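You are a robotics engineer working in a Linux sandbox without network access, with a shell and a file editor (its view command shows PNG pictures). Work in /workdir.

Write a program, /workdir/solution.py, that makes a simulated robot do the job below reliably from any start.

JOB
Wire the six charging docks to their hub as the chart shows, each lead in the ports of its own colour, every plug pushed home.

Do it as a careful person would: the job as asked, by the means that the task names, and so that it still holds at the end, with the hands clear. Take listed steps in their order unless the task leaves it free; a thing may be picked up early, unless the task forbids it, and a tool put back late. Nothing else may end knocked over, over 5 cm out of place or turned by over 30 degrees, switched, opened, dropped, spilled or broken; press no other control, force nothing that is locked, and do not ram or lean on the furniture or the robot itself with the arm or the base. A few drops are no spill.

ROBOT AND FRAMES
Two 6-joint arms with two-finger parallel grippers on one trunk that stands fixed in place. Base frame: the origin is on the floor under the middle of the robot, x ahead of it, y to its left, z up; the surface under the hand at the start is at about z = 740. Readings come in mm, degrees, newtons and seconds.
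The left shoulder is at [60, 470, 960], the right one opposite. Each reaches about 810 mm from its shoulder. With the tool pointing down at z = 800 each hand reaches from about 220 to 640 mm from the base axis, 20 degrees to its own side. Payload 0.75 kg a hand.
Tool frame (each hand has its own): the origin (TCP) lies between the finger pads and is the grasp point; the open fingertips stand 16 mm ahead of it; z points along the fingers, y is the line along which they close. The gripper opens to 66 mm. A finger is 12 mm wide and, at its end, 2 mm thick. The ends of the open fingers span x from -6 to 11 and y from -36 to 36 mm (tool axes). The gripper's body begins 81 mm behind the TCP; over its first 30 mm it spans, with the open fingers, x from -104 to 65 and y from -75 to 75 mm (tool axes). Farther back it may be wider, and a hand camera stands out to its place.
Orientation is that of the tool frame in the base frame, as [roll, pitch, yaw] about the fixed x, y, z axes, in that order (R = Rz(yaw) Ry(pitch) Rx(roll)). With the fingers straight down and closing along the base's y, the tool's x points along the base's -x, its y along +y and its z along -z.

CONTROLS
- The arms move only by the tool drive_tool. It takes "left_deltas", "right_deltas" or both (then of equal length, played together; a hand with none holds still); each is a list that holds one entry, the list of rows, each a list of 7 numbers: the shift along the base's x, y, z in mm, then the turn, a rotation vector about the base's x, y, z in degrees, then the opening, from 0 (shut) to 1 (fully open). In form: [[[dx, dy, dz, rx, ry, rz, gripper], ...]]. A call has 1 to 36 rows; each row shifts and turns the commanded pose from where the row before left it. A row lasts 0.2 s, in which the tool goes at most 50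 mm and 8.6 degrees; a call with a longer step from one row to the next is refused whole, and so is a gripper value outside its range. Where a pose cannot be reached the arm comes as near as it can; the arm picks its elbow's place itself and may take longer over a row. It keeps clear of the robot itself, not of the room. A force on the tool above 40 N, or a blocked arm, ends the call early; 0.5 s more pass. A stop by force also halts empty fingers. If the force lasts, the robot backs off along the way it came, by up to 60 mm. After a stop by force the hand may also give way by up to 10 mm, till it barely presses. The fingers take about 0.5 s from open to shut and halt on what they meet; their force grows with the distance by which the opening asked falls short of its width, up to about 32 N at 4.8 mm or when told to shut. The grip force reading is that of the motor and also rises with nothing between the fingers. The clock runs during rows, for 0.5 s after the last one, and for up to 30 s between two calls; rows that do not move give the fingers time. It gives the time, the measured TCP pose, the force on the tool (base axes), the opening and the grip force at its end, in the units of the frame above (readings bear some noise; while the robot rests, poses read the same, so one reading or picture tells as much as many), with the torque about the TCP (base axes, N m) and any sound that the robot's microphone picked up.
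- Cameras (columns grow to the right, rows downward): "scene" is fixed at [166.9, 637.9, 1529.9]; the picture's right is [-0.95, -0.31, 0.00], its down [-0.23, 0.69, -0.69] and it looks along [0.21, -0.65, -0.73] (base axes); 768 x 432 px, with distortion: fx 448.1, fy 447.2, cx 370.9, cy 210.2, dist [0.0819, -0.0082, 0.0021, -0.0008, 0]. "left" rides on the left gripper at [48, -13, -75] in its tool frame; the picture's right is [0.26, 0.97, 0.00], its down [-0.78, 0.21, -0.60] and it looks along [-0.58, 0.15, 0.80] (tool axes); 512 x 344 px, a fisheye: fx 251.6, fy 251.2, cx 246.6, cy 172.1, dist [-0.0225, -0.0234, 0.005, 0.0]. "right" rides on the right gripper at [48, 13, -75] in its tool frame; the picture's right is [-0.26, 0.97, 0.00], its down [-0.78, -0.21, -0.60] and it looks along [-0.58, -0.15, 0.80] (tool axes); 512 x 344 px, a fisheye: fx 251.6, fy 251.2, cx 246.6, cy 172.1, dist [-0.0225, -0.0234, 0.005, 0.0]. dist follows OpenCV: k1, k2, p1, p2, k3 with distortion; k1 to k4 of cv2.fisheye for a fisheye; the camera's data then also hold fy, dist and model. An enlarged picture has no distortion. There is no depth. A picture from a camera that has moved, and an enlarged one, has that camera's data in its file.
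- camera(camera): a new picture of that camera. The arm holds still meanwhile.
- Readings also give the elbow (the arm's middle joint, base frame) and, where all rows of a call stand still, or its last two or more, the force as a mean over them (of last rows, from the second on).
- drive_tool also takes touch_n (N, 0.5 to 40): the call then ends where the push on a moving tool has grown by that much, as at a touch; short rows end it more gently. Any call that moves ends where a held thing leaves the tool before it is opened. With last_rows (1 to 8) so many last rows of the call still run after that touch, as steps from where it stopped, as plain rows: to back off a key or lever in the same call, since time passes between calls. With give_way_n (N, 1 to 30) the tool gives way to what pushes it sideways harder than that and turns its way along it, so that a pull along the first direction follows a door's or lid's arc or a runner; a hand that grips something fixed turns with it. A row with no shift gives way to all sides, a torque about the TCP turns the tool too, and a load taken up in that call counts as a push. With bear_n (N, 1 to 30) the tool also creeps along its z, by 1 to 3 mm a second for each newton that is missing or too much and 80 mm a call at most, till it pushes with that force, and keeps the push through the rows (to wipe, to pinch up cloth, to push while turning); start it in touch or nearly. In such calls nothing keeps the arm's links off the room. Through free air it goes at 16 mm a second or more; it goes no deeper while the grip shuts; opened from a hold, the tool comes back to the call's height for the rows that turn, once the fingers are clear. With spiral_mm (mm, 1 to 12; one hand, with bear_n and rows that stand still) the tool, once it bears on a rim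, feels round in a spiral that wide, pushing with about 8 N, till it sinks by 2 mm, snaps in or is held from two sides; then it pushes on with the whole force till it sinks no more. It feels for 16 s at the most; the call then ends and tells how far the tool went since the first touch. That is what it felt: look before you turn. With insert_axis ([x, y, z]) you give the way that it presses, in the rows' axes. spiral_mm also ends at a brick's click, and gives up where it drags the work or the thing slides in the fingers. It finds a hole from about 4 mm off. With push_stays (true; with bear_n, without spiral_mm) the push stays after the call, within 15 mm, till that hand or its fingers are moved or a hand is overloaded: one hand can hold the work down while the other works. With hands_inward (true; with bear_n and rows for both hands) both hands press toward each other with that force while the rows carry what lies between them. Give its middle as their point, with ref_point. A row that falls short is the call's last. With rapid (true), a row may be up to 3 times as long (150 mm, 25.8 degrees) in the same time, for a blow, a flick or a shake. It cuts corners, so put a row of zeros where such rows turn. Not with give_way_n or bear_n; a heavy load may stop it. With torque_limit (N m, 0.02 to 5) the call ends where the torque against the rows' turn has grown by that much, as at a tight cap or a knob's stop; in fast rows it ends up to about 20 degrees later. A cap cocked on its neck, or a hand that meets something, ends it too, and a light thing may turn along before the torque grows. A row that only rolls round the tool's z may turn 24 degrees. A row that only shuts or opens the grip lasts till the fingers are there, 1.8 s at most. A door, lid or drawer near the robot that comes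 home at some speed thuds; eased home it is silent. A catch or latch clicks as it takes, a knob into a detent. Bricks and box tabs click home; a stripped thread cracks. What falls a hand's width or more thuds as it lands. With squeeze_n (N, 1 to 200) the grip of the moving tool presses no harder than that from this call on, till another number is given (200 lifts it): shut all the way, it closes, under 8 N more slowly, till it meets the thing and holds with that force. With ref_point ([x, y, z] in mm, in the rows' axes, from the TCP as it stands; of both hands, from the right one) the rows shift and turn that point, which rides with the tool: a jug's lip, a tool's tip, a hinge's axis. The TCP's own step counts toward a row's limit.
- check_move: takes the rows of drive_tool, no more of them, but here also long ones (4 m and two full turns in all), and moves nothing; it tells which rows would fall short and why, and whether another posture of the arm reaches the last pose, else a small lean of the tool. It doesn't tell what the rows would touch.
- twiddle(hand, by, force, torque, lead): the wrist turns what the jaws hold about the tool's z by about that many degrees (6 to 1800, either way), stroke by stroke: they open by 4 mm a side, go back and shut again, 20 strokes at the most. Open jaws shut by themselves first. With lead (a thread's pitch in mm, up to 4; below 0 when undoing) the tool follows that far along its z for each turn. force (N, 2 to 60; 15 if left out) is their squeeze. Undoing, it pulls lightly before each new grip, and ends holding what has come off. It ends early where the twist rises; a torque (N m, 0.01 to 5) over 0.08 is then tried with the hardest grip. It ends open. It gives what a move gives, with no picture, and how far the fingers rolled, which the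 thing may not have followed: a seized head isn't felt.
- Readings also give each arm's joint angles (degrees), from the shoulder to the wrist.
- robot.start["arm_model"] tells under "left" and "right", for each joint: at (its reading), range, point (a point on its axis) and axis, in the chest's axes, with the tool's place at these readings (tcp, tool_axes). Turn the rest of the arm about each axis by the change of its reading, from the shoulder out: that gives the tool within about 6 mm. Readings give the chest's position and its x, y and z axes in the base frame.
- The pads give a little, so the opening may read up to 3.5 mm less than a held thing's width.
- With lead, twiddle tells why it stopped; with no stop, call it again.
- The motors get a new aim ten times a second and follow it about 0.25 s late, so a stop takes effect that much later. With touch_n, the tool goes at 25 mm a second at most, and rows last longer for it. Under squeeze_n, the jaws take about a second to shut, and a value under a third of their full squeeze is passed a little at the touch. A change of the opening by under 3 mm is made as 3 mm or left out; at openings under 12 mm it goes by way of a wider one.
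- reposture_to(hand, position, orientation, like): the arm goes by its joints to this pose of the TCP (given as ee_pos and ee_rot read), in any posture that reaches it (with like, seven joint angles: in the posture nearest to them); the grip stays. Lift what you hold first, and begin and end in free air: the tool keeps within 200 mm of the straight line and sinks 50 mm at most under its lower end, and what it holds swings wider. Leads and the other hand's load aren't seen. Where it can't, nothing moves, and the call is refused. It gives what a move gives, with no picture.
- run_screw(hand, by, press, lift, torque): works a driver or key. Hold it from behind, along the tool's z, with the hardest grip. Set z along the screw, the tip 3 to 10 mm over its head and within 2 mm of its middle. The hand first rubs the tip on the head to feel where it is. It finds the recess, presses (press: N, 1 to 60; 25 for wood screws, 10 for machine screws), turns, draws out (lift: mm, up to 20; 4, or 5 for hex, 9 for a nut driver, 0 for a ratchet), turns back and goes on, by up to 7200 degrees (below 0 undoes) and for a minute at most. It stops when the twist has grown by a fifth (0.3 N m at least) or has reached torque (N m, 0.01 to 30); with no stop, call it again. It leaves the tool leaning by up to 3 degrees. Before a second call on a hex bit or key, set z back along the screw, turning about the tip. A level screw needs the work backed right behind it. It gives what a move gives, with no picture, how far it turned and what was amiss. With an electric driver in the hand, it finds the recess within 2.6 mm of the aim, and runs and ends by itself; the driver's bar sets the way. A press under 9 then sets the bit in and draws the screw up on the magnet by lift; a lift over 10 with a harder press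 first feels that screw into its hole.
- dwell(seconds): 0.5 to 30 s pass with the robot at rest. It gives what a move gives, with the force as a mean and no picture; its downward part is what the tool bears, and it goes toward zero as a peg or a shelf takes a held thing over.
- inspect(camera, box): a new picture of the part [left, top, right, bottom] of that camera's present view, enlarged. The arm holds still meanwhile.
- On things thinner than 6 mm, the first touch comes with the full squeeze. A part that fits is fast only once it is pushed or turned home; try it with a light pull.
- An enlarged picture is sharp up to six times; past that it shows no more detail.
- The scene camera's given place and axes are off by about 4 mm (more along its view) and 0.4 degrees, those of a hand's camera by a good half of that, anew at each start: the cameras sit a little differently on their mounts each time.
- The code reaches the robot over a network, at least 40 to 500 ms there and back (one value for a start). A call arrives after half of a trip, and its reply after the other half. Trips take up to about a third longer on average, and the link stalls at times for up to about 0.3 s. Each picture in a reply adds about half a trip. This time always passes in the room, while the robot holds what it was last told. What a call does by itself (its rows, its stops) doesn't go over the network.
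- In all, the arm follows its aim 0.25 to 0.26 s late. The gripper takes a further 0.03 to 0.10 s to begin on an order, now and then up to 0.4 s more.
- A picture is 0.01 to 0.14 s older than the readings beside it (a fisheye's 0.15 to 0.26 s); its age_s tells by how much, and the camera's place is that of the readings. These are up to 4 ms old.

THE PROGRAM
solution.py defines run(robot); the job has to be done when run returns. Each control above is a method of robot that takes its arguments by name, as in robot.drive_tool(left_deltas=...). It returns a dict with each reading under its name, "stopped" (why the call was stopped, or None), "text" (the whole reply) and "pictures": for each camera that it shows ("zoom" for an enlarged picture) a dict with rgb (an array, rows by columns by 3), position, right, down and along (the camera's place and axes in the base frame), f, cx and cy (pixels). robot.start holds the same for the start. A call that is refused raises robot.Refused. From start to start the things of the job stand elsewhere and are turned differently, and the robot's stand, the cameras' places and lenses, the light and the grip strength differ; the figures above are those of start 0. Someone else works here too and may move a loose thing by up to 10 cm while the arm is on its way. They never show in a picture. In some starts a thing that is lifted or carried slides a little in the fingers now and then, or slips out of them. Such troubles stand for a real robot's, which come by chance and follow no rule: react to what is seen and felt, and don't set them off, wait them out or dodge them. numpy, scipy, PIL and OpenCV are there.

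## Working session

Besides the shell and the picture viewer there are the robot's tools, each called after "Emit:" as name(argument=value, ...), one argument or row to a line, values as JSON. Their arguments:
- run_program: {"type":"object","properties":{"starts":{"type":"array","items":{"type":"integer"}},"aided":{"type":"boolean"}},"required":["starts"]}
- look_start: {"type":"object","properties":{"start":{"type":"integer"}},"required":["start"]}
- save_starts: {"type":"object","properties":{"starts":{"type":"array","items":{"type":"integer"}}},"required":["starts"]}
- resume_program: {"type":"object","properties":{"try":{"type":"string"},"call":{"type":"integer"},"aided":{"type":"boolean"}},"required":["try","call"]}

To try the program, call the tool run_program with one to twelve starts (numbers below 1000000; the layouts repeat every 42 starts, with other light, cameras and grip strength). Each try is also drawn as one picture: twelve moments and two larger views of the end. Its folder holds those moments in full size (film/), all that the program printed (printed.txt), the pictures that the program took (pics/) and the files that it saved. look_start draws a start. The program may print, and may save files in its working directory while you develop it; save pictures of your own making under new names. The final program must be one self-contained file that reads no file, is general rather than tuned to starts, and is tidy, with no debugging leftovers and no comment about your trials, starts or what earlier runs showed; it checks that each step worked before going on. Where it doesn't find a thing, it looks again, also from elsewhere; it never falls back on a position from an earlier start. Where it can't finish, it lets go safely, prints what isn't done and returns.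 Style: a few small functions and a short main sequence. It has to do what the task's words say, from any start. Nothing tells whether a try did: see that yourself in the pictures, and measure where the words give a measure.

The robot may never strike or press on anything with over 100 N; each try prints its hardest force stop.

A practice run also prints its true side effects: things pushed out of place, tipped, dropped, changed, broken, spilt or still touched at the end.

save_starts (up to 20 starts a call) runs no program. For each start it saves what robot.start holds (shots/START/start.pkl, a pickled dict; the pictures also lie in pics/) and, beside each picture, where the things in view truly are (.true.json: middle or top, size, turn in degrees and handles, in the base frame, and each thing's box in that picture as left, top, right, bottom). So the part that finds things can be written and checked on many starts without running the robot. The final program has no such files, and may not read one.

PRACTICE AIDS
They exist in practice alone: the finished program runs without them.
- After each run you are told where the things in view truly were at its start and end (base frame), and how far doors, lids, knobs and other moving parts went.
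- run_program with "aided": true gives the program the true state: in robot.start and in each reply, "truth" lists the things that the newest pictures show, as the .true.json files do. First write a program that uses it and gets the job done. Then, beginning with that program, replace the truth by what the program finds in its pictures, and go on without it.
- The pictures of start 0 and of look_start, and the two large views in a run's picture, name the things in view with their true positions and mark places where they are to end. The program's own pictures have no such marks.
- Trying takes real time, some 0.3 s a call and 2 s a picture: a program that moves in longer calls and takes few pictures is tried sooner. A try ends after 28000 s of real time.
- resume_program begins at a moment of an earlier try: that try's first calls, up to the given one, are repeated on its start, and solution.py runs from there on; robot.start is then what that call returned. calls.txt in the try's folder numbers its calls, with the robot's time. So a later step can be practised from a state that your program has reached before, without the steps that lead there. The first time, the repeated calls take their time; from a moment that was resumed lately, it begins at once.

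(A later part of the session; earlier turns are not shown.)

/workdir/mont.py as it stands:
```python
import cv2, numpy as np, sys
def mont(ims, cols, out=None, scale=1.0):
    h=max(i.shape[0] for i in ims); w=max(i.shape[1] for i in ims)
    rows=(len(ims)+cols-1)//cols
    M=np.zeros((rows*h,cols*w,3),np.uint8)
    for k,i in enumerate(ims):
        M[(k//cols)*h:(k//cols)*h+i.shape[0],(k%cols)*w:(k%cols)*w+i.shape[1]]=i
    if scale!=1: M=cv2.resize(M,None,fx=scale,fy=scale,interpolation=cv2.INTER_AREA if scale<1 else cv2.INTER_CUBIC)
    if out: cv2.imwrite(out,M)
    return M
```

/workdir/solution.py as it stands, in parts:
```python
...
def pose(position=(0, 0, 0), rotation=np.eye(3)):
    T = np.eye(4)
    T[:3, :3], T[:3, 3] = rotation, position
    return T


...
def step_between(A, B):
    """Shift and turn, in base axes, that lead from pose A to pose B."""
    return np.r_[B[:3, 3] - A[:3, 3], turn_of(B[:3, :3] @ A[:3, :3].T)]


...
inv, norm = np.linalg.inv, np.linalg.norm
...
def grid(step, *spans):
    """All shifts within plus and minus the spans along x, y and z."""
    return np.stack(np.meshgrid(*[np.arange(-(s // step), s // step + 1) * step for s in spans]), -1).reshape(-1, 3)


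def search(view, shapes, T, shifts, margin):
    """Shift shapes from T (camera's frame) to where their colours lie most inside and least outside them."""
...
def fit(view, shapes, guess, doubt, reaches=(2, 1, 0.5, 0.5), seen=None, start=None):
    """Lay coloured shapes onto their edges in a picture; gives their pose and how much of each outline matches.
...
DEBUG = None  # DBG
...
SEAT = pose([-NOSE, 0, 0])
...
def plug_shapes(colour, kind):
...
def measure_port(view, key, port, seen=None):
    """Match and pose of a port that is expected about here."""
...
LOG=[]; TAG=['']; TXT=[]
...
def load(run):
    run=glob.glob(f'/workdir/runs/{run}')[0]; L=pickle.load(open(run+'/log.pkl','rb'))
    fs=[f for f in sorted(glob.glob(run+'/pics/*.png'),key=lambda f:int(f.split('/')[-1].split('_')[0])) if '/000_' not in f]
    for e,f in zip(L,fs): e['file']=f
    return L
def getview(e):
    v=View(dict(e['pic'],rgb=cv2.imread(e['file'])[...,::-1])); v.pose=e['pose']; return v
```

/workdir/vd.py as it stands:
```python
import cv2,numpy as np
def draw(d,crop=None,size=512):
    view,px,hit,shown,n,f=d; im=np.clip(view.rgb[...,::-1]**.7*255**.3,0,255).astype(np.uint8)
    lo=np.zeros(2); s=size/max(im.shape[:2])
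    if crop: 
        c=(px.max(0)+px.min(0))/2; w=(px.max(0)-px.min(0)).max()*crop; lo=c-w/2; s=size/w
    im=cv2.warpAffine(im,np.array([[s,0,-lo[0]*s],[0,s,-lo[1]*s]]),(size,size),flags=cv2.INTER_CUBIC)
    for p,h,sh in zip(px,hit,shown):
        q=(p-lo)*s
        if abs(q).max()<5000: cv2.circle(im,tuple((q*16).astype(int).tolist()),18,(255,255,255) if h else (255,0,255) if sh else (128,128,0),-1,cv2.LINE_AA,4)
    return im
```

View /workdir/v/a.png

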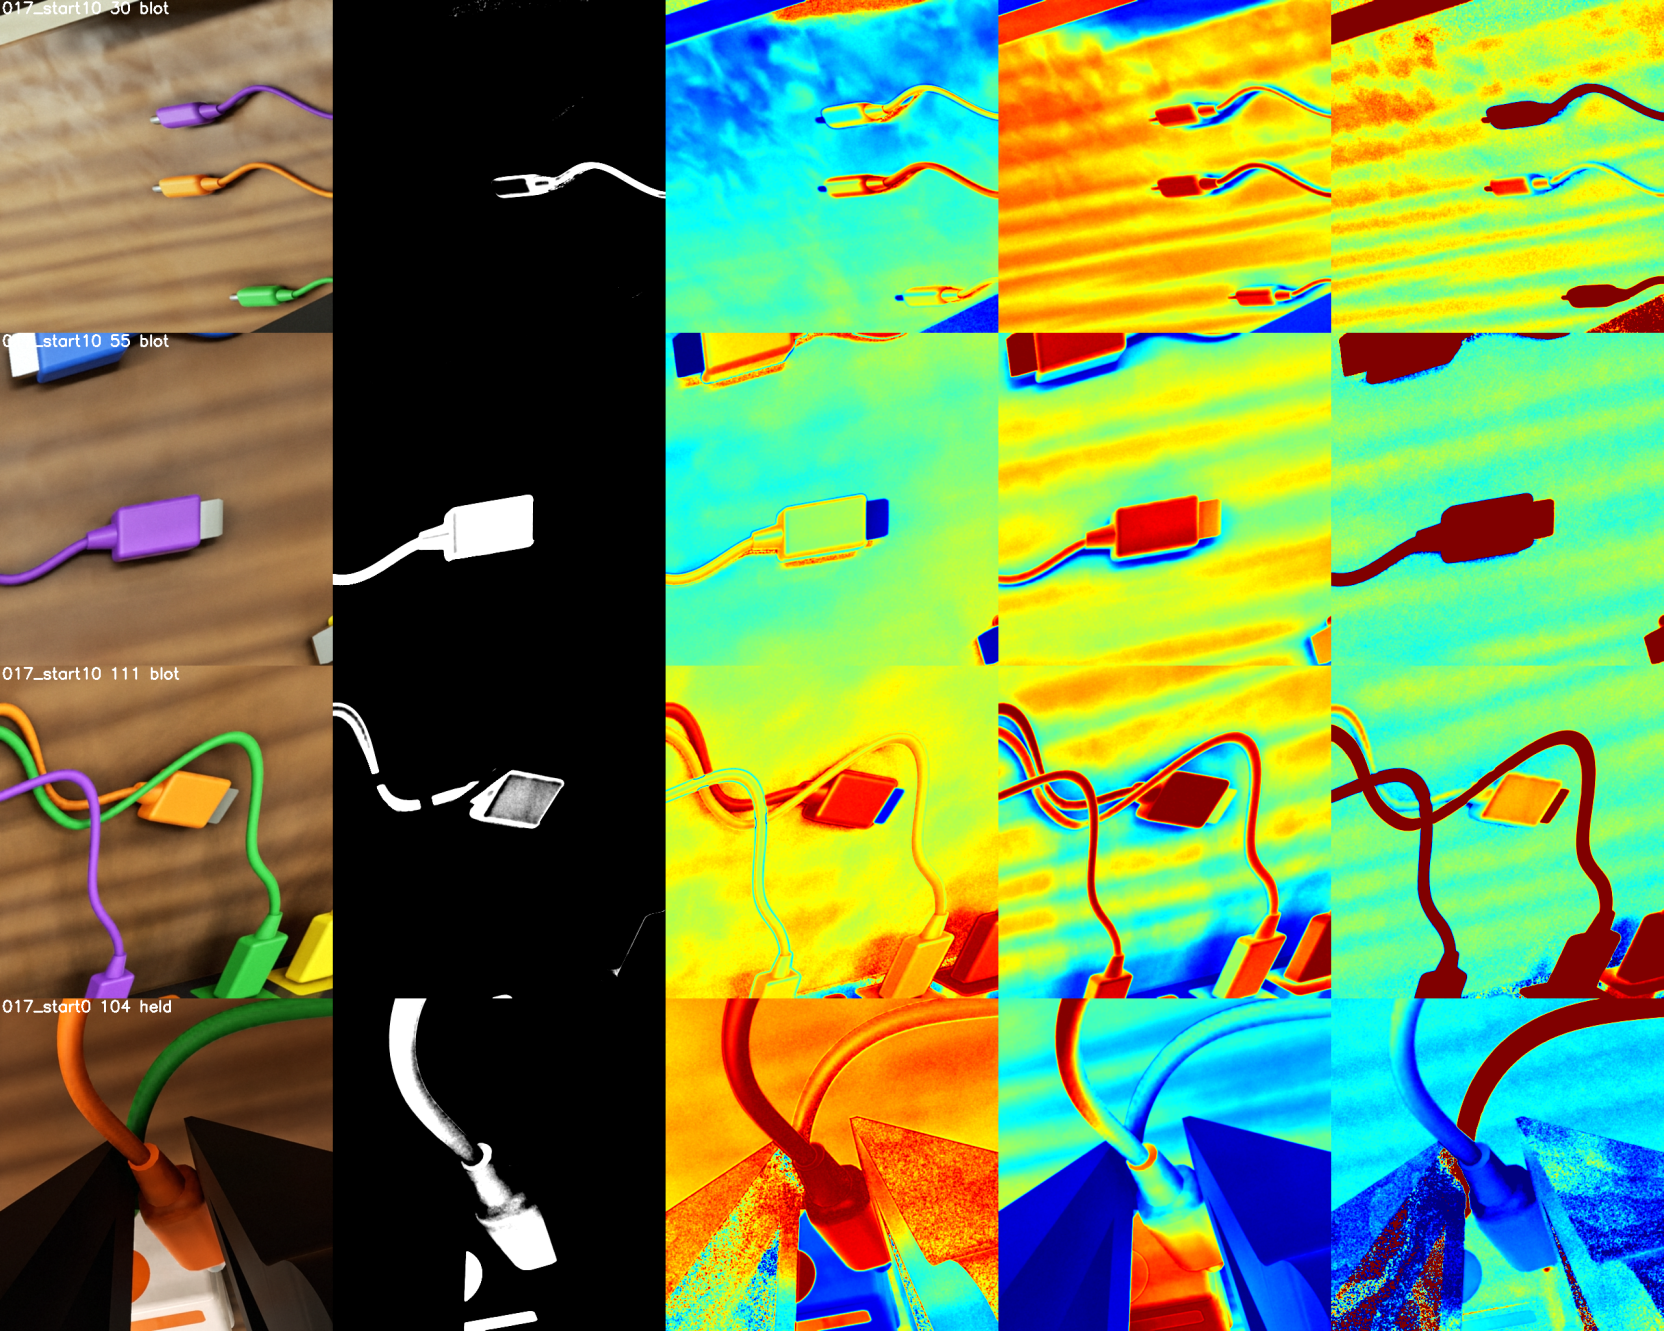

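```bash
cd /workdir && grep -v "^\[[0-9]*\] *push\|swing\|  push\|lying orange" runs/017_start10/log.txt | cut -c1-170 | sed -n '/^\[31[0-9]\]/,$p' | sed -n 1,150p
```

```text
[314] SETBACK it was not found
[346] SETBACK it was not found
[364] crowded [0.22 0.21 0.18 0.21 0.06 0.18 0.01] -20 0
[364] GRIP ('orange', 'round') right (20, 0, 0, -20) False 953.7
[365] hover 0.85 [ 2.61  3.15  4.04  7.57 -6.42  1.19]
[365] down 964.1 [-3.41 -1.21 -0.24] F [-1.4  0.4  1. ] w 23.0  
[365] shut 965.9 [-3.15 -1.23 -0.12] F [-1.1  0.  -0.1] w 4.5  
[365] lay down [-85.  60. -24.] [ 0.    0.   43.68] True False
[374] crowded [0.2  0.2  0.16 0.2  0.04 0.16 0.  ] -20 0
[374] GRIP ('orange', 'round') right (10, 0, 0, -20) False 992.1
[375] hover 0.99 [-1.02  0.6   2.15 19.31  7.49 -1.06]
[375] down 1002.5 [-0.38 -1.11  0.77] F [-2.2  0.2  1.2] w 22.5  
[375] shut 1004.3 [0.9  0.44 1.08] F [-0.9  0.7  1.9] w 5.5  
[375] lay down [-85.   0. -24.] [ 0.    0.   43.68] True False
[403] SETBACK it was not found
[403] RESULT ('orange', 'round') False
[405] lying yellow round [0.98 0.41] [260.7  132.19 744.63] [  0.45  -0.39 105.82]
[405] crowded [0.01 0.02 0.02 0.02 0.02 0.02 0.  ] -1 0
[405] GRIP ('yellow', 'round') left (25, 6.0, 0, -1) True 1064.5
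[406] hover 0.97 [-6.17  2.18  1.39  0.26  0.36  0.03]
[406] down 1075.5 [ 1.38 -3.01  1.16] F [-0.1 -0.8 -0.4] w 23.0  
[406] shut 1077.3 [ 1.47 -3.22  1.16] F [-1.7  2.2 -0.2] w 11.8  
[407] held [0.96] [-0.14  0.39 -0.58 -0.02 -0.62  0.4 ] 12.0
[408] port [ 1.07  0.81 -1.7 ] [0.98 1.   0.91]
[408]   from [-13.92  -1.65   0.11  -0.16   0.06  -0.57]
[409] port [ 0.9   0.9  -1.18] [0.76 1.   0.  ]
[409] home? 0.64 [ 0.29  0.35  0.02 -0.17 -0.18 -0.92] [0.7  0.95]
[409] RESULT ('yellow', 'round') True
[411] lying purple round [0.84 0.56] [ 253.47 -455.95  746.29] [ -1.88  -1.13 -93.02]
[411] crowded [0. 0. 0. 0. 0. 0. 0.] -1 0
[411] GRIP ('purple', 'round') right (40, -6.0, 0, -1) True 1111.8
[412] hover 0.9 [ 3.36  0.04 -1.18  0.62 -2.   -0.14]
[412] down 1123.2 [0.3  0.39 2.41] F [1.3 2.7 8.1] w 22.8  
[412] shut 1125.0 [0.83 0.74 2.1 ] F [0.2 1.7 5.2] w 11.8  
[412] lay down [-85.  90. -24.] [ 0.    0.   -1.32] True False
[412] SETBACK it found no way there; nothing moved
[414] lying purple round [0.76 0.56] [ 293.33 -336.02  744.53] [  9.26  -1.6  -43.3 ]
[414] crowded [0. 0. 0. 0. 0. 0. 0.] -1 0
[414] GRIP ('purple', 'round') right (20, 0, 0, -1) False 1143.9
[415] hover 0.98 [ 1.67  1.08  1.33 -5.37  6.35  1.07]
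[415] down 1154.9 [0.93 0.66 1.52] F [ 0.1 -1.   1. ] w 23.0  
[415] shut 1156.7 [0.66 1.11 1.59] F [-0.2 -2.9  2.7] w 11.8  
[415] lay down [-85.  90. -24.] [ 0.    0.   -1.32] True False
[417] lying purple round [0.88 0.55] [ 366.09 -311.69  746.47] [3.69 0.36 6.08]
[417] crowded [0.21 0.22 0.19 0.2  0.14 0.16 0.01] -33 0
[417] GRIP ('purple', 'round') right (20, 0, 0, -33) False 1173.0
[418] hover 0.8 [ 3.57  0.53  2.21 10.15 -2.68  0.9 ]
[418] down 1183.1 [-0.12  1.01 -0.15] F [ 0.5  0.2 -0.7] w 22.8  
[418] shut 1184.9 [-0.45  1.65 -0.11] F [ 0.1 -1.7 -0.1] w 1.5  
[418] SETBACK the fingers missed it
[420] lying purple round [0.85 0.62] [ 348.97 -347.37  745.53] [ 0.35 -1.36 -2.9 ]
[420] crowded [0.09 0.1  0.09 0.12 0.07 0.12 0.  ] -1 0
[420] GRIP ('purple', 'round') right (20, 0, 0, -1) False 1191.9
[421] hover 0.99 [ 1.16  0.85  3.48  1.53 -1.96  0.12]
[421] down 1202.1 [2.35 0.39 2.21] F [-1.8 -1.4  1.2] w 23.0  
[421] shut 1203.9 [1.56 0.62 1.54] F [-2.3 -0.4  1.9] w 12.0  
[421] lay down [-145.    0.  -24.] [ 0.    0.   88.68] True False
[423] lying purple round [0.94 0.6 ] [ 311.12 -405.96  745.54] [-5.16 -1.38 28.1 ]
[423] crowded [0. 0. 0. 0. 0. 0. 0.] -1 0
[423] GRIP ('purple', 'round') right (0, 0, 0, -1) False 1223.1
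[424] hover 0.99 [-0.6  -0.68  1.4  14.88  9.25  0.44]
[424] down 1233.2 [-0.05  0.02  0.53] F [-2.5 -0.8  0.5] w 22.8  
[424] shut 1235.0 [0.24 0.02 0.63] F [-1.9 -0.6  0.2] w 11.8  
[424] lay down [-85.  90. -24.] [ 0.    0.   -1.32] True False
[426] lying purple round [0.91 0.57] [ 357.4  -319.29  748.77] [ 8.63 -2.66 41.46]
[426] crowded [0.19 0.16 0.15 0.24 0.17 0.21 0.14] -5 0
[426] GRIP ('purple', 'round') right (40, 0.0, 0, -5) True 1250.6
[427] hover 0.93 [-0.83 -1.03  4.92  5.6  -3.01  1.29]
[427] down 1261.3 [-0.76  0.31  0.67] F [-1.8 -0.9  1. ] w 22.8  
[427] shut 1263.1 [-0.62  0.71  0.78] F [ 0.2 -0.2  1. ] w 12.0  
[428] held [0.74 0.73 0.47 0.75 0.45] [ 0.07 -0.11 -0.31 -1.1  -7.74 -0.11] 12.0
[428] lay down [ -85. -120.  -24.] [ 0.    0.   -1.32] True False
[428] SETBACK it has slid too far in the fingers
[431] lying purple round [0.99 0.62] [ 358.01 -515.26  745.85] [ 15.08   2.79 -36.17]
[431] crowded [0.   0.01 0.02 0.   0.09 0.01 0.16] -1 0
[431] GRIP ('purple', 'round') right (40, 0.0, 0, -1) True 1286.5
[432] hover 0.82 [1.12 1.03 1.85 2.67 2.1  1.23]
[432] down 1297.8 [ 0.3  -1.62  1.29] F [-2.2  0.   2.6] w 22.8  
[432] shut 1299.5 [ 0.6  -1.52  1.29] F [-1.5  0.3  1.1] w 12.0  
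[433] held [0.58 0.62 0.87] [-1.44 -0.07 -3.33 -0.41  5.49 -0.49] 11.8
[434] port [ 1.74  1.09 -3.62] [0.6  0.   0.48]
[434]   from [-13.5    0.6    0.09   0.17   0.2    0.25]
[435] held [0.9] [-2.24  0.01 -2.63  1.51  1.05  0.04] 11.8
[435] lay down [-145.    0.  -24.] [  0.     0.   -91.32] True False
[435] SETBACK it found no way there; nothing moved
[436] port [ 0.2   1.82 -2.02] [1.   1.   0.65]
[436] home? 0.06 [-7.57  0.01 -0.03  0.23  0.06 -0.01] [0.06 0.  ]
[438] lying purple round [0.97 0.63] [ 369.93 -379.62  744.05] [ 8.61  1.66 35.26]
[438] crowded [0.   0.   0.   0.   0.14 0.   0.22] -1 0
[438] GRIP ('purple', 'round') right (40, 0.0, 0, -1) True 1344.0
[439] hover 0.96 [-1.16 -2.84  1.6   2.17  0.08 -0.28]
[439] down 1355.2 [0.41 1.04 1.19] F [-0.4 -2.   1.2] w 22.8  
[439] shut 1357.0 [0.02 2.16 1.4 ] F [-1.8 -0.5 -1.1] w 12.0  
[440] held [0.82 0.82 0.82 0.82 0.48] [ 0.9  -0.05 -0.64 -1.4   1.65  0.02] 12.0
[441] port [ 3.34  0.59 -3.32] [0.54 0.   0.39]
[441]   from [-12.81  -0.73   1.37   0.11  -0.31  -0.38]
[441] RESULT ('purple', 'round') False
[443] lying blue round [ 0.85  0.63  0.22  0.15  0.05  0.01  0.09 -0.02  0.55  0.36] [214.87 131.69 743.94] [ 3.67  0.18 88.67]
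[443] crowded [0. 0. 0. 0. 0. 0. 0.] -1 0
[443] GRIP ('blue', 'round') left (10, 22, 0, -1) False 1392.5
[444] hover 0.97 [-5.37  3.45  3.71 -0.95 -5.9   0.54]
[444] down 1406.1 [ 0.6  -1.55  0.5 ] F [ 2.2 -4.1  0.5] w 23.0  
[444] shut 1407.9 [ 0.47 -1.64  0.98] F [ 2.2 -1.5  7.5] w 13.5  
[444] lay down [-85.   0. -24.] [ 0.    0.   -1.32] True False
[444] SETBACK it found no way there; nothing moved
[446] lying blue round [ 0.84  0.6   0.31  0.18  0.11 -0.02  0.1  -0.05  0.59  0.39] [213.59 133.27 743.65] [ 3.7  -0.12 87.29]
[446] crowded [0. 0. 0. 0. 0. 0. 0.] -1 0
[446] GRIP ('blue', 'round') left (20, -22, 180, -1) False 1426.3
[447] hover 0.91 [-3.12 -2.84  2.24 -1.76 -3.43  0.27]
[447] down 1440.1 [0.02 1.66 1.07] F [-2.   2.7  3.1] w 22.5  
[447] shut 1441.9 [0.49 0.91 1.65] F [-2.   4.1  8.4] w 13.2  
[447] lay down [-85.   0. -24.] [ 0.    0.   -1.32] True False
[447] SETBACK it found no way there; nothing moved
[449] lying blue round [0.86 0.61 0.29 0.25] [210.97 132.35 743.8 ] [ 3.83  0.82 87.16]
[449] crowded [0. 0. 0. 0. 0. 0. 0.] -1 0
[449] GRIP ('blue', 'round') left (20, -22, 180, -1) False 1460.2
[450] hover 0.82 [-3.05 -4.48  0.86 -0.08 -7.47 -0.13]
[450] down 1474.3 [ 0.06 -0.08  2.23] F [1.2 2.3 7.6] w 22.5  
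[450] shut 1476.1 [ 0.66 -1.    2.63] F [ 1.4 -1.6  3.9] w 12.0  
[450] lay down [-85.   0. -24.] [ 0.    0.   -1.32] True False
[450] SETBACK it found no way there; nothing moved
[452] lying blue round [0.86 0.59 0.28 0.26] [209.11 131.59 744.11] [ 4.02  0.25 85.14]
[452] crowded [0. 0. 0. 0. 0. 0. 0.] -1 0
[452] GRIP ('blue', 'round') left (20, -22, 180, -1) False 1494.1
[453] hover 0.75 [-3.68 -5.4  -0.53 -1.26  0.05  0.58]
[453] down 1508.1 [-0.7   1.11  3.09] F [-4.1  9.5 12.7] w 21.8  
[453] shut 1509.9 [ 0.92 -1.07  3.46] F [-2.   3.2  2.9] w 12.0  
[453] lay down [-85.   0. -24.] [ 0.    0.   -1.32] True False
[453] SETBACK it found no way there; nothing moved
[455] lying blue round [0.84 0.62 0.3  0.2  0.14 0.1  0.19 0.11 0.44 0.27] [206.42 131.07 744.27] [ 6.76  0.64 85.15]
[455] crowded [0. 0. 0. 0. 0. 0. 0.] -1 0
[455] GRIP ('blue', 'round') left (44, -15, 165, -1) False 1526.8
[456] hover 0.87 [-3.51 -5.29  2.38 -3.3  -8.74  0.82]
[456] STOPPED left stopped in row 6 (left hand): the force on the tool passed its limit at 40 N (the readings are from after the stop) (hand on the robot's body); the com
[456] SETBACK the left arm stopped short
[458] lying blue round [0.83 0.59 0.28 0.19 0.13 0.1  0.16 0.09 0.55 0.24] [206.6  131.11 744.34] [ 6.22 -0.2  84.93]
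[458] crowded [0. 0. 0. 0. 0. 0. 0.] -1 0
[458] GRIP ('blue', 'round') left (44, -15, 165, -1) False 1549.7
[459] hover 0.82 [ -2.77  -8.84  -0.6   -1.19 -13.54   0.02]
[459] down 1561.9 [ 5.92 -1.36  3.97] F [3.7 3.3 5.4] w 26.5  ['stops so far: 1, the hardest at 40 N']
[459] shut 1563.6 [ 5.88 -2.22  3.99] F [6.4 2.2 4. ] w 12.0  ['stops so far: 1, the hardest at 40 N']
[459] lay down [-85.   0. -24.] [ 0.    0.   43.68] True False
[461] lying blue round [0.95 0.62 0.14 0.14] [383.93 203.84 744.62] [-6.17  3.69 44.53]
[461] crowded [0. 0. 0. 0. 0. 0. 0.] -1 0
[461] GRIP ('blue', 'round') left (25, 0.0, 0, -1) True 1581.2
[462] hover 0.99 [-4.22  3.22 -0.22  7.83  2.59  0.21]
[462] down 1591.3 [-0.44  0.01  1.55] F [-3.9  1.8  4.7] w 23.5  ['stops so far: 1, the hardest at 40 N']
[462] shut 1593.1 [ 0.1  -0.74  1.56] F [-1.5  0.7  2.4] w 11.8  ['stops so far: 1, the hardest at 40 N']
[463] held [0.97] [-0.57  0.2  -0.77  1.4  -0.46  0.02] 11.8
[464] port [-0.55  0.91 -1.28] [0.94 1.   1.  ]
```

```bash
cd /workdir && for s in 0 3 19; do echo == $s; grep "SETBACK\|GRIP\|lay down\|PRESS\|PASS\|STOPPED" runs/017_start$s/log.txt | cut -c1-120; done
```

```text
== 0
[43] GRIP ('red', 'flat') right (20, 0, 180, -1) False 72.8
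[44] lay down [-85. -30. -24.] [  0.     0.   -45.84] True False
[46] GRIP ('red', 'flat') right (20, 12.0, 0, -1) True 101.0
[52] GRIP ('green', 'flat') right (25, 0.0, 0, -1) True 140.1
[58] GRIP ('blue', 'flat') left (20, 0, 0, -1) False 62.1
[59] lay down [-145.  -30.  -24.] [ 0.    0.   -0.84] True False
[61] GRIP ('blue', 'flat') right (35, 0.0, 0, -1) True 185.4
[67] GRIP ('orange', 'flat') right (25, 0.0, 0, -1) True 251.9
[73] GRIP ('purple', 'flat') right (25, 0.0, 0, -1) True 293.9
[79] GRIP ('yellow', 'flat') right (25, 0.0, 0, -1) True 336.9
[102] GRIP ('orange', 'round') right (20, 0.0, 0, -5) True 395.3
[104] lay down [-145.   60.  -24.] [ 0.    0.   44.16] True False
[104] SETBACK it doesn't sit well in the fingers
[106] GRIP ('orange', 'round') right (20, 0.0, 0, 3) True 424.1
[107] lay down [-85.  30. -24.] [ 0.    0.   44.16] True False
[107] SETBACK the port is out of reach with this grip
[117] GRIP ('orange', 'round') right (20, 0.0, 0, -1) True 454.6
[119] lay down [-85.  90. -24.] [ 0.    0.   -0.84] True False
[119] SETBACK it doesn't sit well in the fingers
[121] GRIP ('orange', 'round') right (20, 0.0, 0, -1) True 481.2
[123] lay down [-85.  90. -24.] [ 0.    0.   -0.84] True False
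[123] SETBACK it doesn't sit well in the fingers
[125] GRIP ('orange', 'round') right (20, 0.0, 0, -1) True 507.5
[127] lay down [-85.  60. -24.] [ 0.    0.   -0.84] True False
[127] SETBACK it doesn't sit well in the fingers
[129] GRIP ('orange', 'round') right (20, 0.0, 0, -1) True 534.8
[131] lay down [-85.  60. -24.] [ 0.    0.   -0.84] True False
[131] SETBACK it doesn't sit well in the fingers
[133] GRIP ('orange', 'round') right (20, 0.0, 0, -1) True 562.0
[135] lay down [-85.  30. -24.] [ 0.    0.   -0.84] True False
[135] SETBACK it doesn't sit well in the fingers
[137] GRIP ('orange', 'round') right (20, 0.0, 0, -1) True 588.3
[142] GRIP ('green', 'round') right (25, 0.0, 0, -1) True 627.6
[148] GRIP ('red', 'round') left (25, 0.0, 0, -1) True 672.8
[154] GRIP ('purple', 'round') right (25, 0.0, 0, -1) True 716.1
[160] GRIP ('blue', 'round') left (25, 0.0, 0, -1) True 761.5
[166] GRIP ('yellow', 'round') left (25, 0.0, 0, -1) True 802.1
[170] PASS
[179] PRESS ('blue', 'flat') 15.9
[183] PASS
== 3
[40] GRIP ('green', 'flat') right (25, 1.5075904256547012, 0, -5) True 55.8
[46] GRIP ('red', 'flat') left (25, 0.0, 0, -1) True 45.4
[52] GRIP ('orange', 'flat') right (25, 0.0, 0, -1) True 141.6
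[58] GRIP ('blue', 'flat') left (25, 0.0, 0, -1) True 139.7
[64] GRIP ('yellow', 'flat') right (20, 12.0, 0, -1) True 186.6
[70] GRIP ('purple', 'flat') right (25, 0.0, 0, -1) True 265.3
[93] GRIP ('green', 'round') right (25, 0.0, 0, -1) True 320.1
[99] GRIP ('orange', 'round') right (20, 0.0, 0, -1) True 360.4
[103] PRESS ('orange', 'round') 12.1
[106] GRIP ('red', 'round') left (25, 0.0, 0, -1) True 428.1
[112] GRIP ('blue', 'round') left (25, 0.0, 0, -1) True 465.1
[118] GRIP ('yellow', 'round') left (25, 0.0, 0, -1) True 505.4
[124] GRIP ('purple', 'round') right (25, 0.0, 0, -1) True 548.4
[128] PASS
== 19
[33] GRIP ('blue', 'flat') left (20, 15, 0, -1) False 67.1
[34] lay down [-115.    0.  -24.] [0.   0.   0.33] True False
[36] GRIP ('blue', 'flat') right (45, 6.0, 0, -1) True 83.2
[42] GRIP ('green', 'flat') right (20, -12.0, 0, -1) True 164.2
[48] GRIP ('red', 'flat') right (20, 0, 180, -1) False 217.1
[49] lay down [-145.    0.  -24.] [  0.     0.   -44.67] True False
[51] GRIP ('red', 'flat') right (25, 12.0, 0, -1) True 250.4
[57] GRIP ('orange', 'flat') right (25, 0.0, 0, -9) True 300.1
[63] GRIP ('purple', 'flat') right (25, 0.0, 0, -5) True 355.0
[71] GRIP ('yellow', 'flat') right (25, 0.0, 0, -1) True 435.4
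[92] GRIP ('green', 'round') right (25, 0.0, 0, -5) True 515.4
[101] GRIP ('blue', 'round') left (25, 0.0, 0, -1) True 574.3
[102] SETBACK the fingers missed it
[104] GRIP ('blue', 'round') left (25, 0.0, 0, -1) True 596.3
[114] GRIP ('orange', 'round') right (20, 0.0, 0, -1) True 652.5
[120] GRIP ('red', 'round') left (25, 0.0, 0, -1) True 706.9
[126] GRIP ('purple', 'round') right (25, 0.0, 0, -1) True 762.2
[132] GRIP ('yellow', 'round') left (25, 0.0, 0, -5) True 816.9
[136] PASS
```

```bash
cd /workdir && grep -v "swing\|lying orange" runs/017_start10/log.txt | cut -c1-150 | sed -n '/PASS/,$p' | grep -v "lying\|crowded" | sed -n 1,110p; grep -n "found no way" runs/017_start10/calls.txt | head -3; grep -c . runs/017_start10/calls.txt; sed -n 1,12p runs/017_start10/calls.txt | cut -c1-200
```

```text
[465] PASS
[497] SETBACK it was not found
[525] SETBACK it was not found
[554] SETBACK it was not found
[575] GRIP ('orange', 'round') right (10, 0, 0, -20) False 1789.3
[576] hover 0.97 [ 0.98  3.    3.07 18.12 -3.46 -1.83]
[576] down 1800.0 [-2.5   0.39 -1.13] F [-1.4  0.4 -0.7] w 23.0  ['stops so far: 1, the hardest at 40 N']
[576] shut 1801.8 [-2.01 -0.19 -1.03] F [-1.2  0.5 -0.2] w 4.8  ['stops so far: 1, the hardest at 40 N']
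[576] lay down [-85.  30. -24.] [ 0.    0.   43.68] True False
[602] SETBACK it was not found
[616] GRIP ('orange', 'round') right (10, 0, 0, -20) False 1881.0
[617] hover 0.65 [ 0.18 -0.25  2.35 10.55  2.59  0.2 ]
[617] down 1891.0 [-1.   -0.61 -0.63] F [ 0.1 -0.2 -0.9] w 22.8  ['stops so far: 1, the hardest at 40 N']
[617] shut 1892.8 [-0.81 -0.33 -0.64] F [0.  0.5 1. ] w 5.2  ['stops so far: 1, the hardest at 40 N']
[617] lay down [-85.  60. -24.] [  0.     0.   -46.32] True False
[642] SETBACK it was not found
[668] SETBACK it was not found
[669] port [ 0.31  1.98 -2.3 ] [0.8 1.  0. ]
[669] home? 0.59 [-1.07  0.17 -0.01 -3.26 -0.01  0.32] [0.52 0.89]
[669] PRESS ('purple', 'round') 12.0
[669]   push 0 [-2.91 -0.34 -0.58] [-10.4  -2.1   9.3] ['stops so far: 1, the hardest at 40 N']
[669]   push 8 [-2.74 -0.69 -0.76] [-19.8  -3.    8.6] ['stops so far: 1, the hardest at 40 N']
[669]   push 14 [-2.15 -0.97 -0.93] [-24.   -2.3   7.8] ['stops so far: 1, the hardest at 40 N']
[669]   push 19 [-1.98 -1.22 -1.04] [-29.   -2.2   8.2] ['stops so far: 1, the hardest at 40 N']
[669]   push 23 [-1.89 -1.29 -1.14] [-31.2  -2.4  12. ] ['stops so far: 1, the hardest at 40 N']
[669]   push 27 [-1.48 -1.33 -1.24] [-35.7  -3.9  13.9] ['stops so far: 1, the hardest at 40 N']
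[670] port [ 0.29  1.69 -2.11] [0.8 1.  0. ]
[670] home? 0.6 [-1.08  0.2  -0.02 -1.86 -0.07  0.43] [0.45 0.89]
[670] PRESS ('purple', 'round') 12.0
[670]   push 0 [-2.99 -0.34 -1.22] [-10.5  -1.3   9.4] ['stops so far: 1, the hardest at 40 N']
[670]   push 8 [-2.53 -0.35 -1.32] [-20.5  -2.5  10. ] ['stops so far: 1, the hardest at 40 N']
[670]   push 14 [-2.35 -0.58 -1.4 ] [-24.9  -2.8  11. ] ['stops so far: 1, the hardest at 40 N']
[670]   push 19 [-2.02 -0.89 -1.69] [-30.6  -2.3  12.7] ['stops so far: 1, the hardest at 40 N']
[670]   push 23 [-1.85 -1.14 -1.89] [-35.3  -3.1  16.3] ['stops so far: 1, the hardest at 40 N']
[671] port [ 0.3   1.77 -2.01] [0.79 1.   0.04]
[671] home? 0.61 [-1.42  0.2  -0.03 -2.31 -0.01  0.33] [0.5 0.9]
[671] PRESS ('purple', 'round') 12.0
[671]   push 0 [-4.37 -0.21 -2.4 ] [-9.6 -0.7  7.5] ['stops so far: 1, the hardest at 40 N']
[671]   push 8 [-4.18 -0.51 -2.49] [-17.4  -0.8   7.7] ['stops so far: 1, the hardest at 40 N']
[671]   push 14 [-4.   -0.78 -2.89] [-24.4  -2.    9.3] ['stops so far: 1, the hardest at 40 N']
[671]   push 19 [-3.91 -0.94 -2.98] [-28.   -1.9  10.8] ['stops so far: 1, the hardest at 40 N']
[671]   push 23 [-3.72 -1.14 -2.98] [-28.1  -1.2   8.9] ['stops so far: 1, the hardest at 40 N']
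[671]   push 27 [-3.44 -1.17 -3.07] [-36.   -1.9  12.6] ['stops so far: 1, the hardest at 40 N']
[672] port [ 0.33  1.82 -2.04] [0.8 1.  0. ]
[672] home? 0.61 [-1.51  0.16 -0.02 -3.92 -0.1   0.18] [0.55 0.9 ]
[672] PRESS ('purple', 'round') 12.0
[672]   push 0 [-4.18 -0.04 -0.47] [-8.3 -2.   6.5] ['stops so far: 1, the hardest at 40 N']
[672]   push 8 [-3.97 -0.29 -0.67] [-18.2  -2.2   8.2] ['stops so far: 1, the hardest at 40 N']
[672]   push 14 [-3.71 -0.6  -0.87] [-22.5  -1.4   6.8] ['stops so far: 1, the hardest at 40 N']
[672]   push 19 [-3.44 -0.86 -1.06] [-28.6  -2.3   9.8] ['stops so far: 1, the hardest at 40 N']
[672]   push 23 [-3.23 -1.11 -1.16] [-33.4  -3.5  12.7] ['stops so far: 1, the hardest at 40 N']
[673] port [ 0.37  1.68 -2.24] [0.8 1.  0. ]
[673] home? 0.59 [-1.51  0.22 -0.05 -2.03 -0.05  0.41] [0.49 0.89]
[673] PRESS ('purple', 'round') 12.0
[673]   push 0 [-3.57 -0.33 -0.81] [-6.7 -0.4  5. ] ['stops so far: 1, the hardest at 40 N']
[673]   push 8 [-3.29 -0.58 -0.99] [-18.8  -0.9   8.7] ['stops so far: 1, the hardest at 40 N']
[673]   push 14 [-3.23 -0.57 -1.08] [-25.3  -1.7  10.2] ['stops so far: 1, the hardest at 40 N']
[673]   push 19 [-2.91 -0.96 -1.37] [-28.3  -1.9   9.5] ['stops so far: 1, the hardest at 40 N']
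[673]   push 23 [-2.81 -1.08 -1.46] [-31.3  -1.4  13.2] ['stops so far: 1, the hardest at 40 N']
[673]   push 27 [-2.73 -1.01 -1.48] [-34.3  -0.2  10.9] ['stops so far: 1, the hardest at 40 N']
[674] port [ 0.34  1.82 -1.96] [0.8 1.  0. ]
[674] home? 0.6 [-1.52  0.19 -0.02 -1.72 -0.11  0.33] [0.52 0.89]
[674] PRESS ('purple', 'round') 12.0
[674]   push 0 [-2.93 -0.48  0.11] [-12.8  -1.   10.7] ['stops so far: 1, the hardest at 40 N']
[674]   push 8 [-2.7  -0.7  -0.17] [-21.1  -2.   11. ] ['stops so far: 1, the hardest at 40 N']
[674]   push 14 [-2.31 -0.97 -0.45] [-28.   -2.6  16.4] ['stops so far: 1, the hardest at 40 N']
[674]   push 19 [-2.22 -1.07 -0.55] [-32.7  -2.   12.8] ['stops so far: 1, the hardest at 40 N']
[675] port [ 0.4   1.87 -1.88] [0.8  1.   0.04]
[675] home? 0.6 [-1.46  0.17 -0.03 -3.43 -0.    0.26] [0.49 0.89]
[675] PRESS ('purple', 'round') 12.0
[675]   push 0 [-2.69 -0.72  0.44] [-14.4  -0.7  10.6] ['stops so far: 1, the hardest at 40 N']
[675]   push 8 [-2.37 -1.02  0.06] [-18.5  -0.5   8.2] ['stops so far: 1, the hardest at 40 N']
[675]   push 14 [-2.17 -0.9  -0.13] [-24.1  -1.7  12.4] ['stops so far: 1, the hardest at 40 N']
[675]   push 19 [-1.79 -1.07 -0.33] [-33.5  -2.8  15.6] ['stops so far: 1, the hardest at 40 N']
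[676] port [ 0.23  1.8  -2.01] [0.8  1.   0.04]
[676] home? 0.6 [-1.49  0.19 -0.03 -3.11 -0.1   0.41] [0.49 0.89]
[676] PRESS ('purple', 'round') 12.0
[676]   push 0 [-2.53 -0.21 -0.13] [-12.  -4.   9.] ['stops so far: 1, the hardest at 40 N']
[676]   push 8 [-2.19 -0.69 -0.41] [-21.8  -3.1  10.3] ['stops so far: 1, the hardest at 40 N']
[676]   push 14 [-1.89 -1.01 -0.69] [-28.5  -3.8  10.1] ['stops so far: 1, the hardest at 40 N']
[676]   push 19 [-1.7  -1.18 -0.78] [-33.5  -2.4  11.9] ['stops so far: 1, the hardest at 40 N']
[677] port [ 0.19  0.89 -1.32] [0.81 1.   0.  ]
[677] home? 0.64 [-0.06  0.14 -0.   -1.13 -0.13  0.27] [0.56 1.  ]
[678] port [0.69 0.25 0.38] [0.81 1.   0.  ]
[678] home? 0.51 [ 0.34  0.21  0.01  0.01 -0.11 -0.55] [0.5 1. ]
[679] port [0.37 0.28 0.25] [0.78 0.51 0.  ]
[679] home? 0.59 [ 0.09  0.01 -0.06 -0.29 -0.24 -0.23] [0.66 0.95]
[680] port [0.37 0.47 0.07] [0.8 1.  0. ]
[680] home? 0.51 [ 0.21 -0.04  0.   -0.25 -0.11  0.13] [0.52 0.95]
[681] port [-0.58  0.45  0.4 ] [0.65 1.   0.  ]
[681] home? 0.57 [-0.15  0.46 -0.1  -0.49 -0.31 -1.61] [0.67 0.95]
[682] port [-0.99  0.48  0.48] [0.69 1.   0.  ]
[682] home? 0.5 [ 0.39 -0.17 -0.02 -0.22 -0.17  0.27] [0.51 0.89]
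[684] GRIP ('blue', 'flat') left (32, 0, 0, -1) False 1998.6
[685] hover 0.94 [-0.63 -5.71  2.97 -0.18  1.04 -0.56]
[685] down 2233.9 [ 0.23 -1.32  1.1 ] F [-1.4  3.2  0.4] w 26.8  ['stops so far: 1, the hardest at 40 N']
[685] shut 2235.7 [ 0.09 -1.56  1.43] F [-3.1  2.   1.3] w 16.0  ['stops so far: 1, the hardest at 40 N']
[685] lay down [-85.  30. -24.] [ 0.    0.   -1.32] True False
[687] GRIP ('blue', 'flat') right (25, 0.0, 0, -1) True 2224.4
[688] hover 0.97 [-1.96  0.91  3.89  1.4   1.48  0.38]
[688] down 2267.1 [0.64 2.28 0.41] F [ 2.1  4.9 -0.2] w 27.0  ['stops so far: 1, the hardest at 40 N']
[688] shut 2268.9 [0.55 2.28 0.41] F [-0.6 -0.9 -0.3] w 15.8  ['stops so far: 1, the hardest at 40 N']
[689] held [0.94] [-0.02  0.   -0.9  -0.49  6.51  0.34] 15.8
[690] port [ 0.07  0.14 -0.52] [1.   0.   0.82]
[690]   from [-13.12   0.56   0.78  -0.06  -0.08  -0.19]
[690]   push 0 [-8.63  0.14 -0.44] [-4.4 -5.5  2.2] ['stops so far: 1, the hardest at 40 N']
[690]   push 8 [-6.07 -0.09 -0.66] [-12.5  -4.6   2.3] ['stops so far: 1, the hardest at 40 N']
[690]   push 14 [-3.72 -0.43 -0.58] [-19.3  -4.2   2.3] ['stops so far: 1, the hardest at 40 N']
[690]   push 19 [ 0.22 -0.57 -0.52] [-22.8  -3.    2.5] ['heard: snap', 'stops so far: 1, the hardest at 40 N']
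[691] port [-1.28  0.29  0.06] [0.68 1.   0.  ]
2672
1 2.1 s reposture_to
2 3.5 s reposture_to
3 5.9 s reposture_to
4 6.1 s camera
5 9.2 s reposture_to
6 9.5 s inspect
7 11.3 s reposture_to
8 11.6 s inspect
9 13.3 s reposture_to
10 13.6 s inspect
11 15.2 s reposture_to
12 15.5 s inspect
```

```bash
cd /workdir && cat > t9.py <<'E'
import sys,solution as S
from solution import *
from vd import draw
from mont import mont
ims=[]
for run,k,key in eval(sys.argv[1]):
    L=load(run); e=L[k]; view=getview(e); port=L[0]['ports'][key]; shapes=plug_shapes(*key); S.DEBUG=[]; S.LOG.append({})
    match, seen = measure_port(view, key, port)
    seat = inv(view.pose) @ (seen if match > 0.25 else port) @ SEAT
    score, plug = search(view, shapes, seat @ pose([-3, 0, 0]), grid(0.5, 5, 1.5, 0), 1.0)
    plug, sure = fit(view, shapes, seat, [5, 1, 0.3, 1 if key[1] == "flat" else 15, 1, 3], seen=free_outline, start=plug)
    print(k,match,step_between(port,seen)[:3],score,step_between(np.eye(4), inv(seat) @ plug), sure)
    ims+=[draw(S.DEBUG[0]),draw(S.DEBUG[1],1.6)]
mont(ims,4,'v/a.png',.8)
E
python3 t9.py "[('017_start10',669,('purple','round')),('017_start10',674,('purple','round')),('017_start10',677,('green','round')),('017_start10',436,('purple','round'))]"; grep -n "^\[44[01]\]" runs/017_start10/log.txt | cut -c1-140
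```

```text
669 0.9 [ 0.31  1.98 -2.3 ] 0.5850191 [-1.07  0.17 -0.01 -3.26 -0.01  0.32] [0.52 0.89]
674 0.9 [ 0.34  1.82 -1.96] 0.59525764 [-1.52  0.19 -0.02 -1.72 -0.11  0.33] [0.52 0.89]
677 0.9066666666666667 [ 0.19  0.89 -1.32] 0.63777876 [-0.06  0.14 -0.   -1.13 -0.13  0.27] [0.56 1.  ]
436 1.0 [ 0.2   1.82 -2.02] 0.05949999 [-7.57  0.01 -0.03  0.23  0.06 -0.01] [0.06 0.  ]
748:[440] held [0.82 0.82 0.82 0.82 0.48] [ 0.9  -0.05 -0.64 -1.4   1.65  0.02] 12.0
749:[441] port [ 3.34  0.59 -3.32] [0.54 0.   0.39]
750:[441]   from [-12.81  -0.73   1.37   0.11  -0.31  -0.38]
751:[441]   push 0 [-9.41  0.05 -0.51] [-10.8  -1.6   7.5] 
752:[441]   push 8 [-9.24  0.02 -0.88] [-16.7   0.9   7.5] 
753:[441]   push 14 [-7.23  0.43 -0.09] [-13.4   0.4   4.1] 
754:[441]   push 19 [-5.72  0.17 -0.3 ] [-20.4   0.3   3.8] 
755:[441]   push 23 [-3.22  0.23 -0.1 ] [-19.8  -0.2   3.3] ['heard: snap']
756:[441] RESULT ('purple', 'round') False
757:[441] swing right 0 [ -1.95 -11.42 110.85  -0.33  90.62  -1.97]
758:[441] swing left 0 [45.74 17.87 78.68 10.75 93.99 45.45]
```

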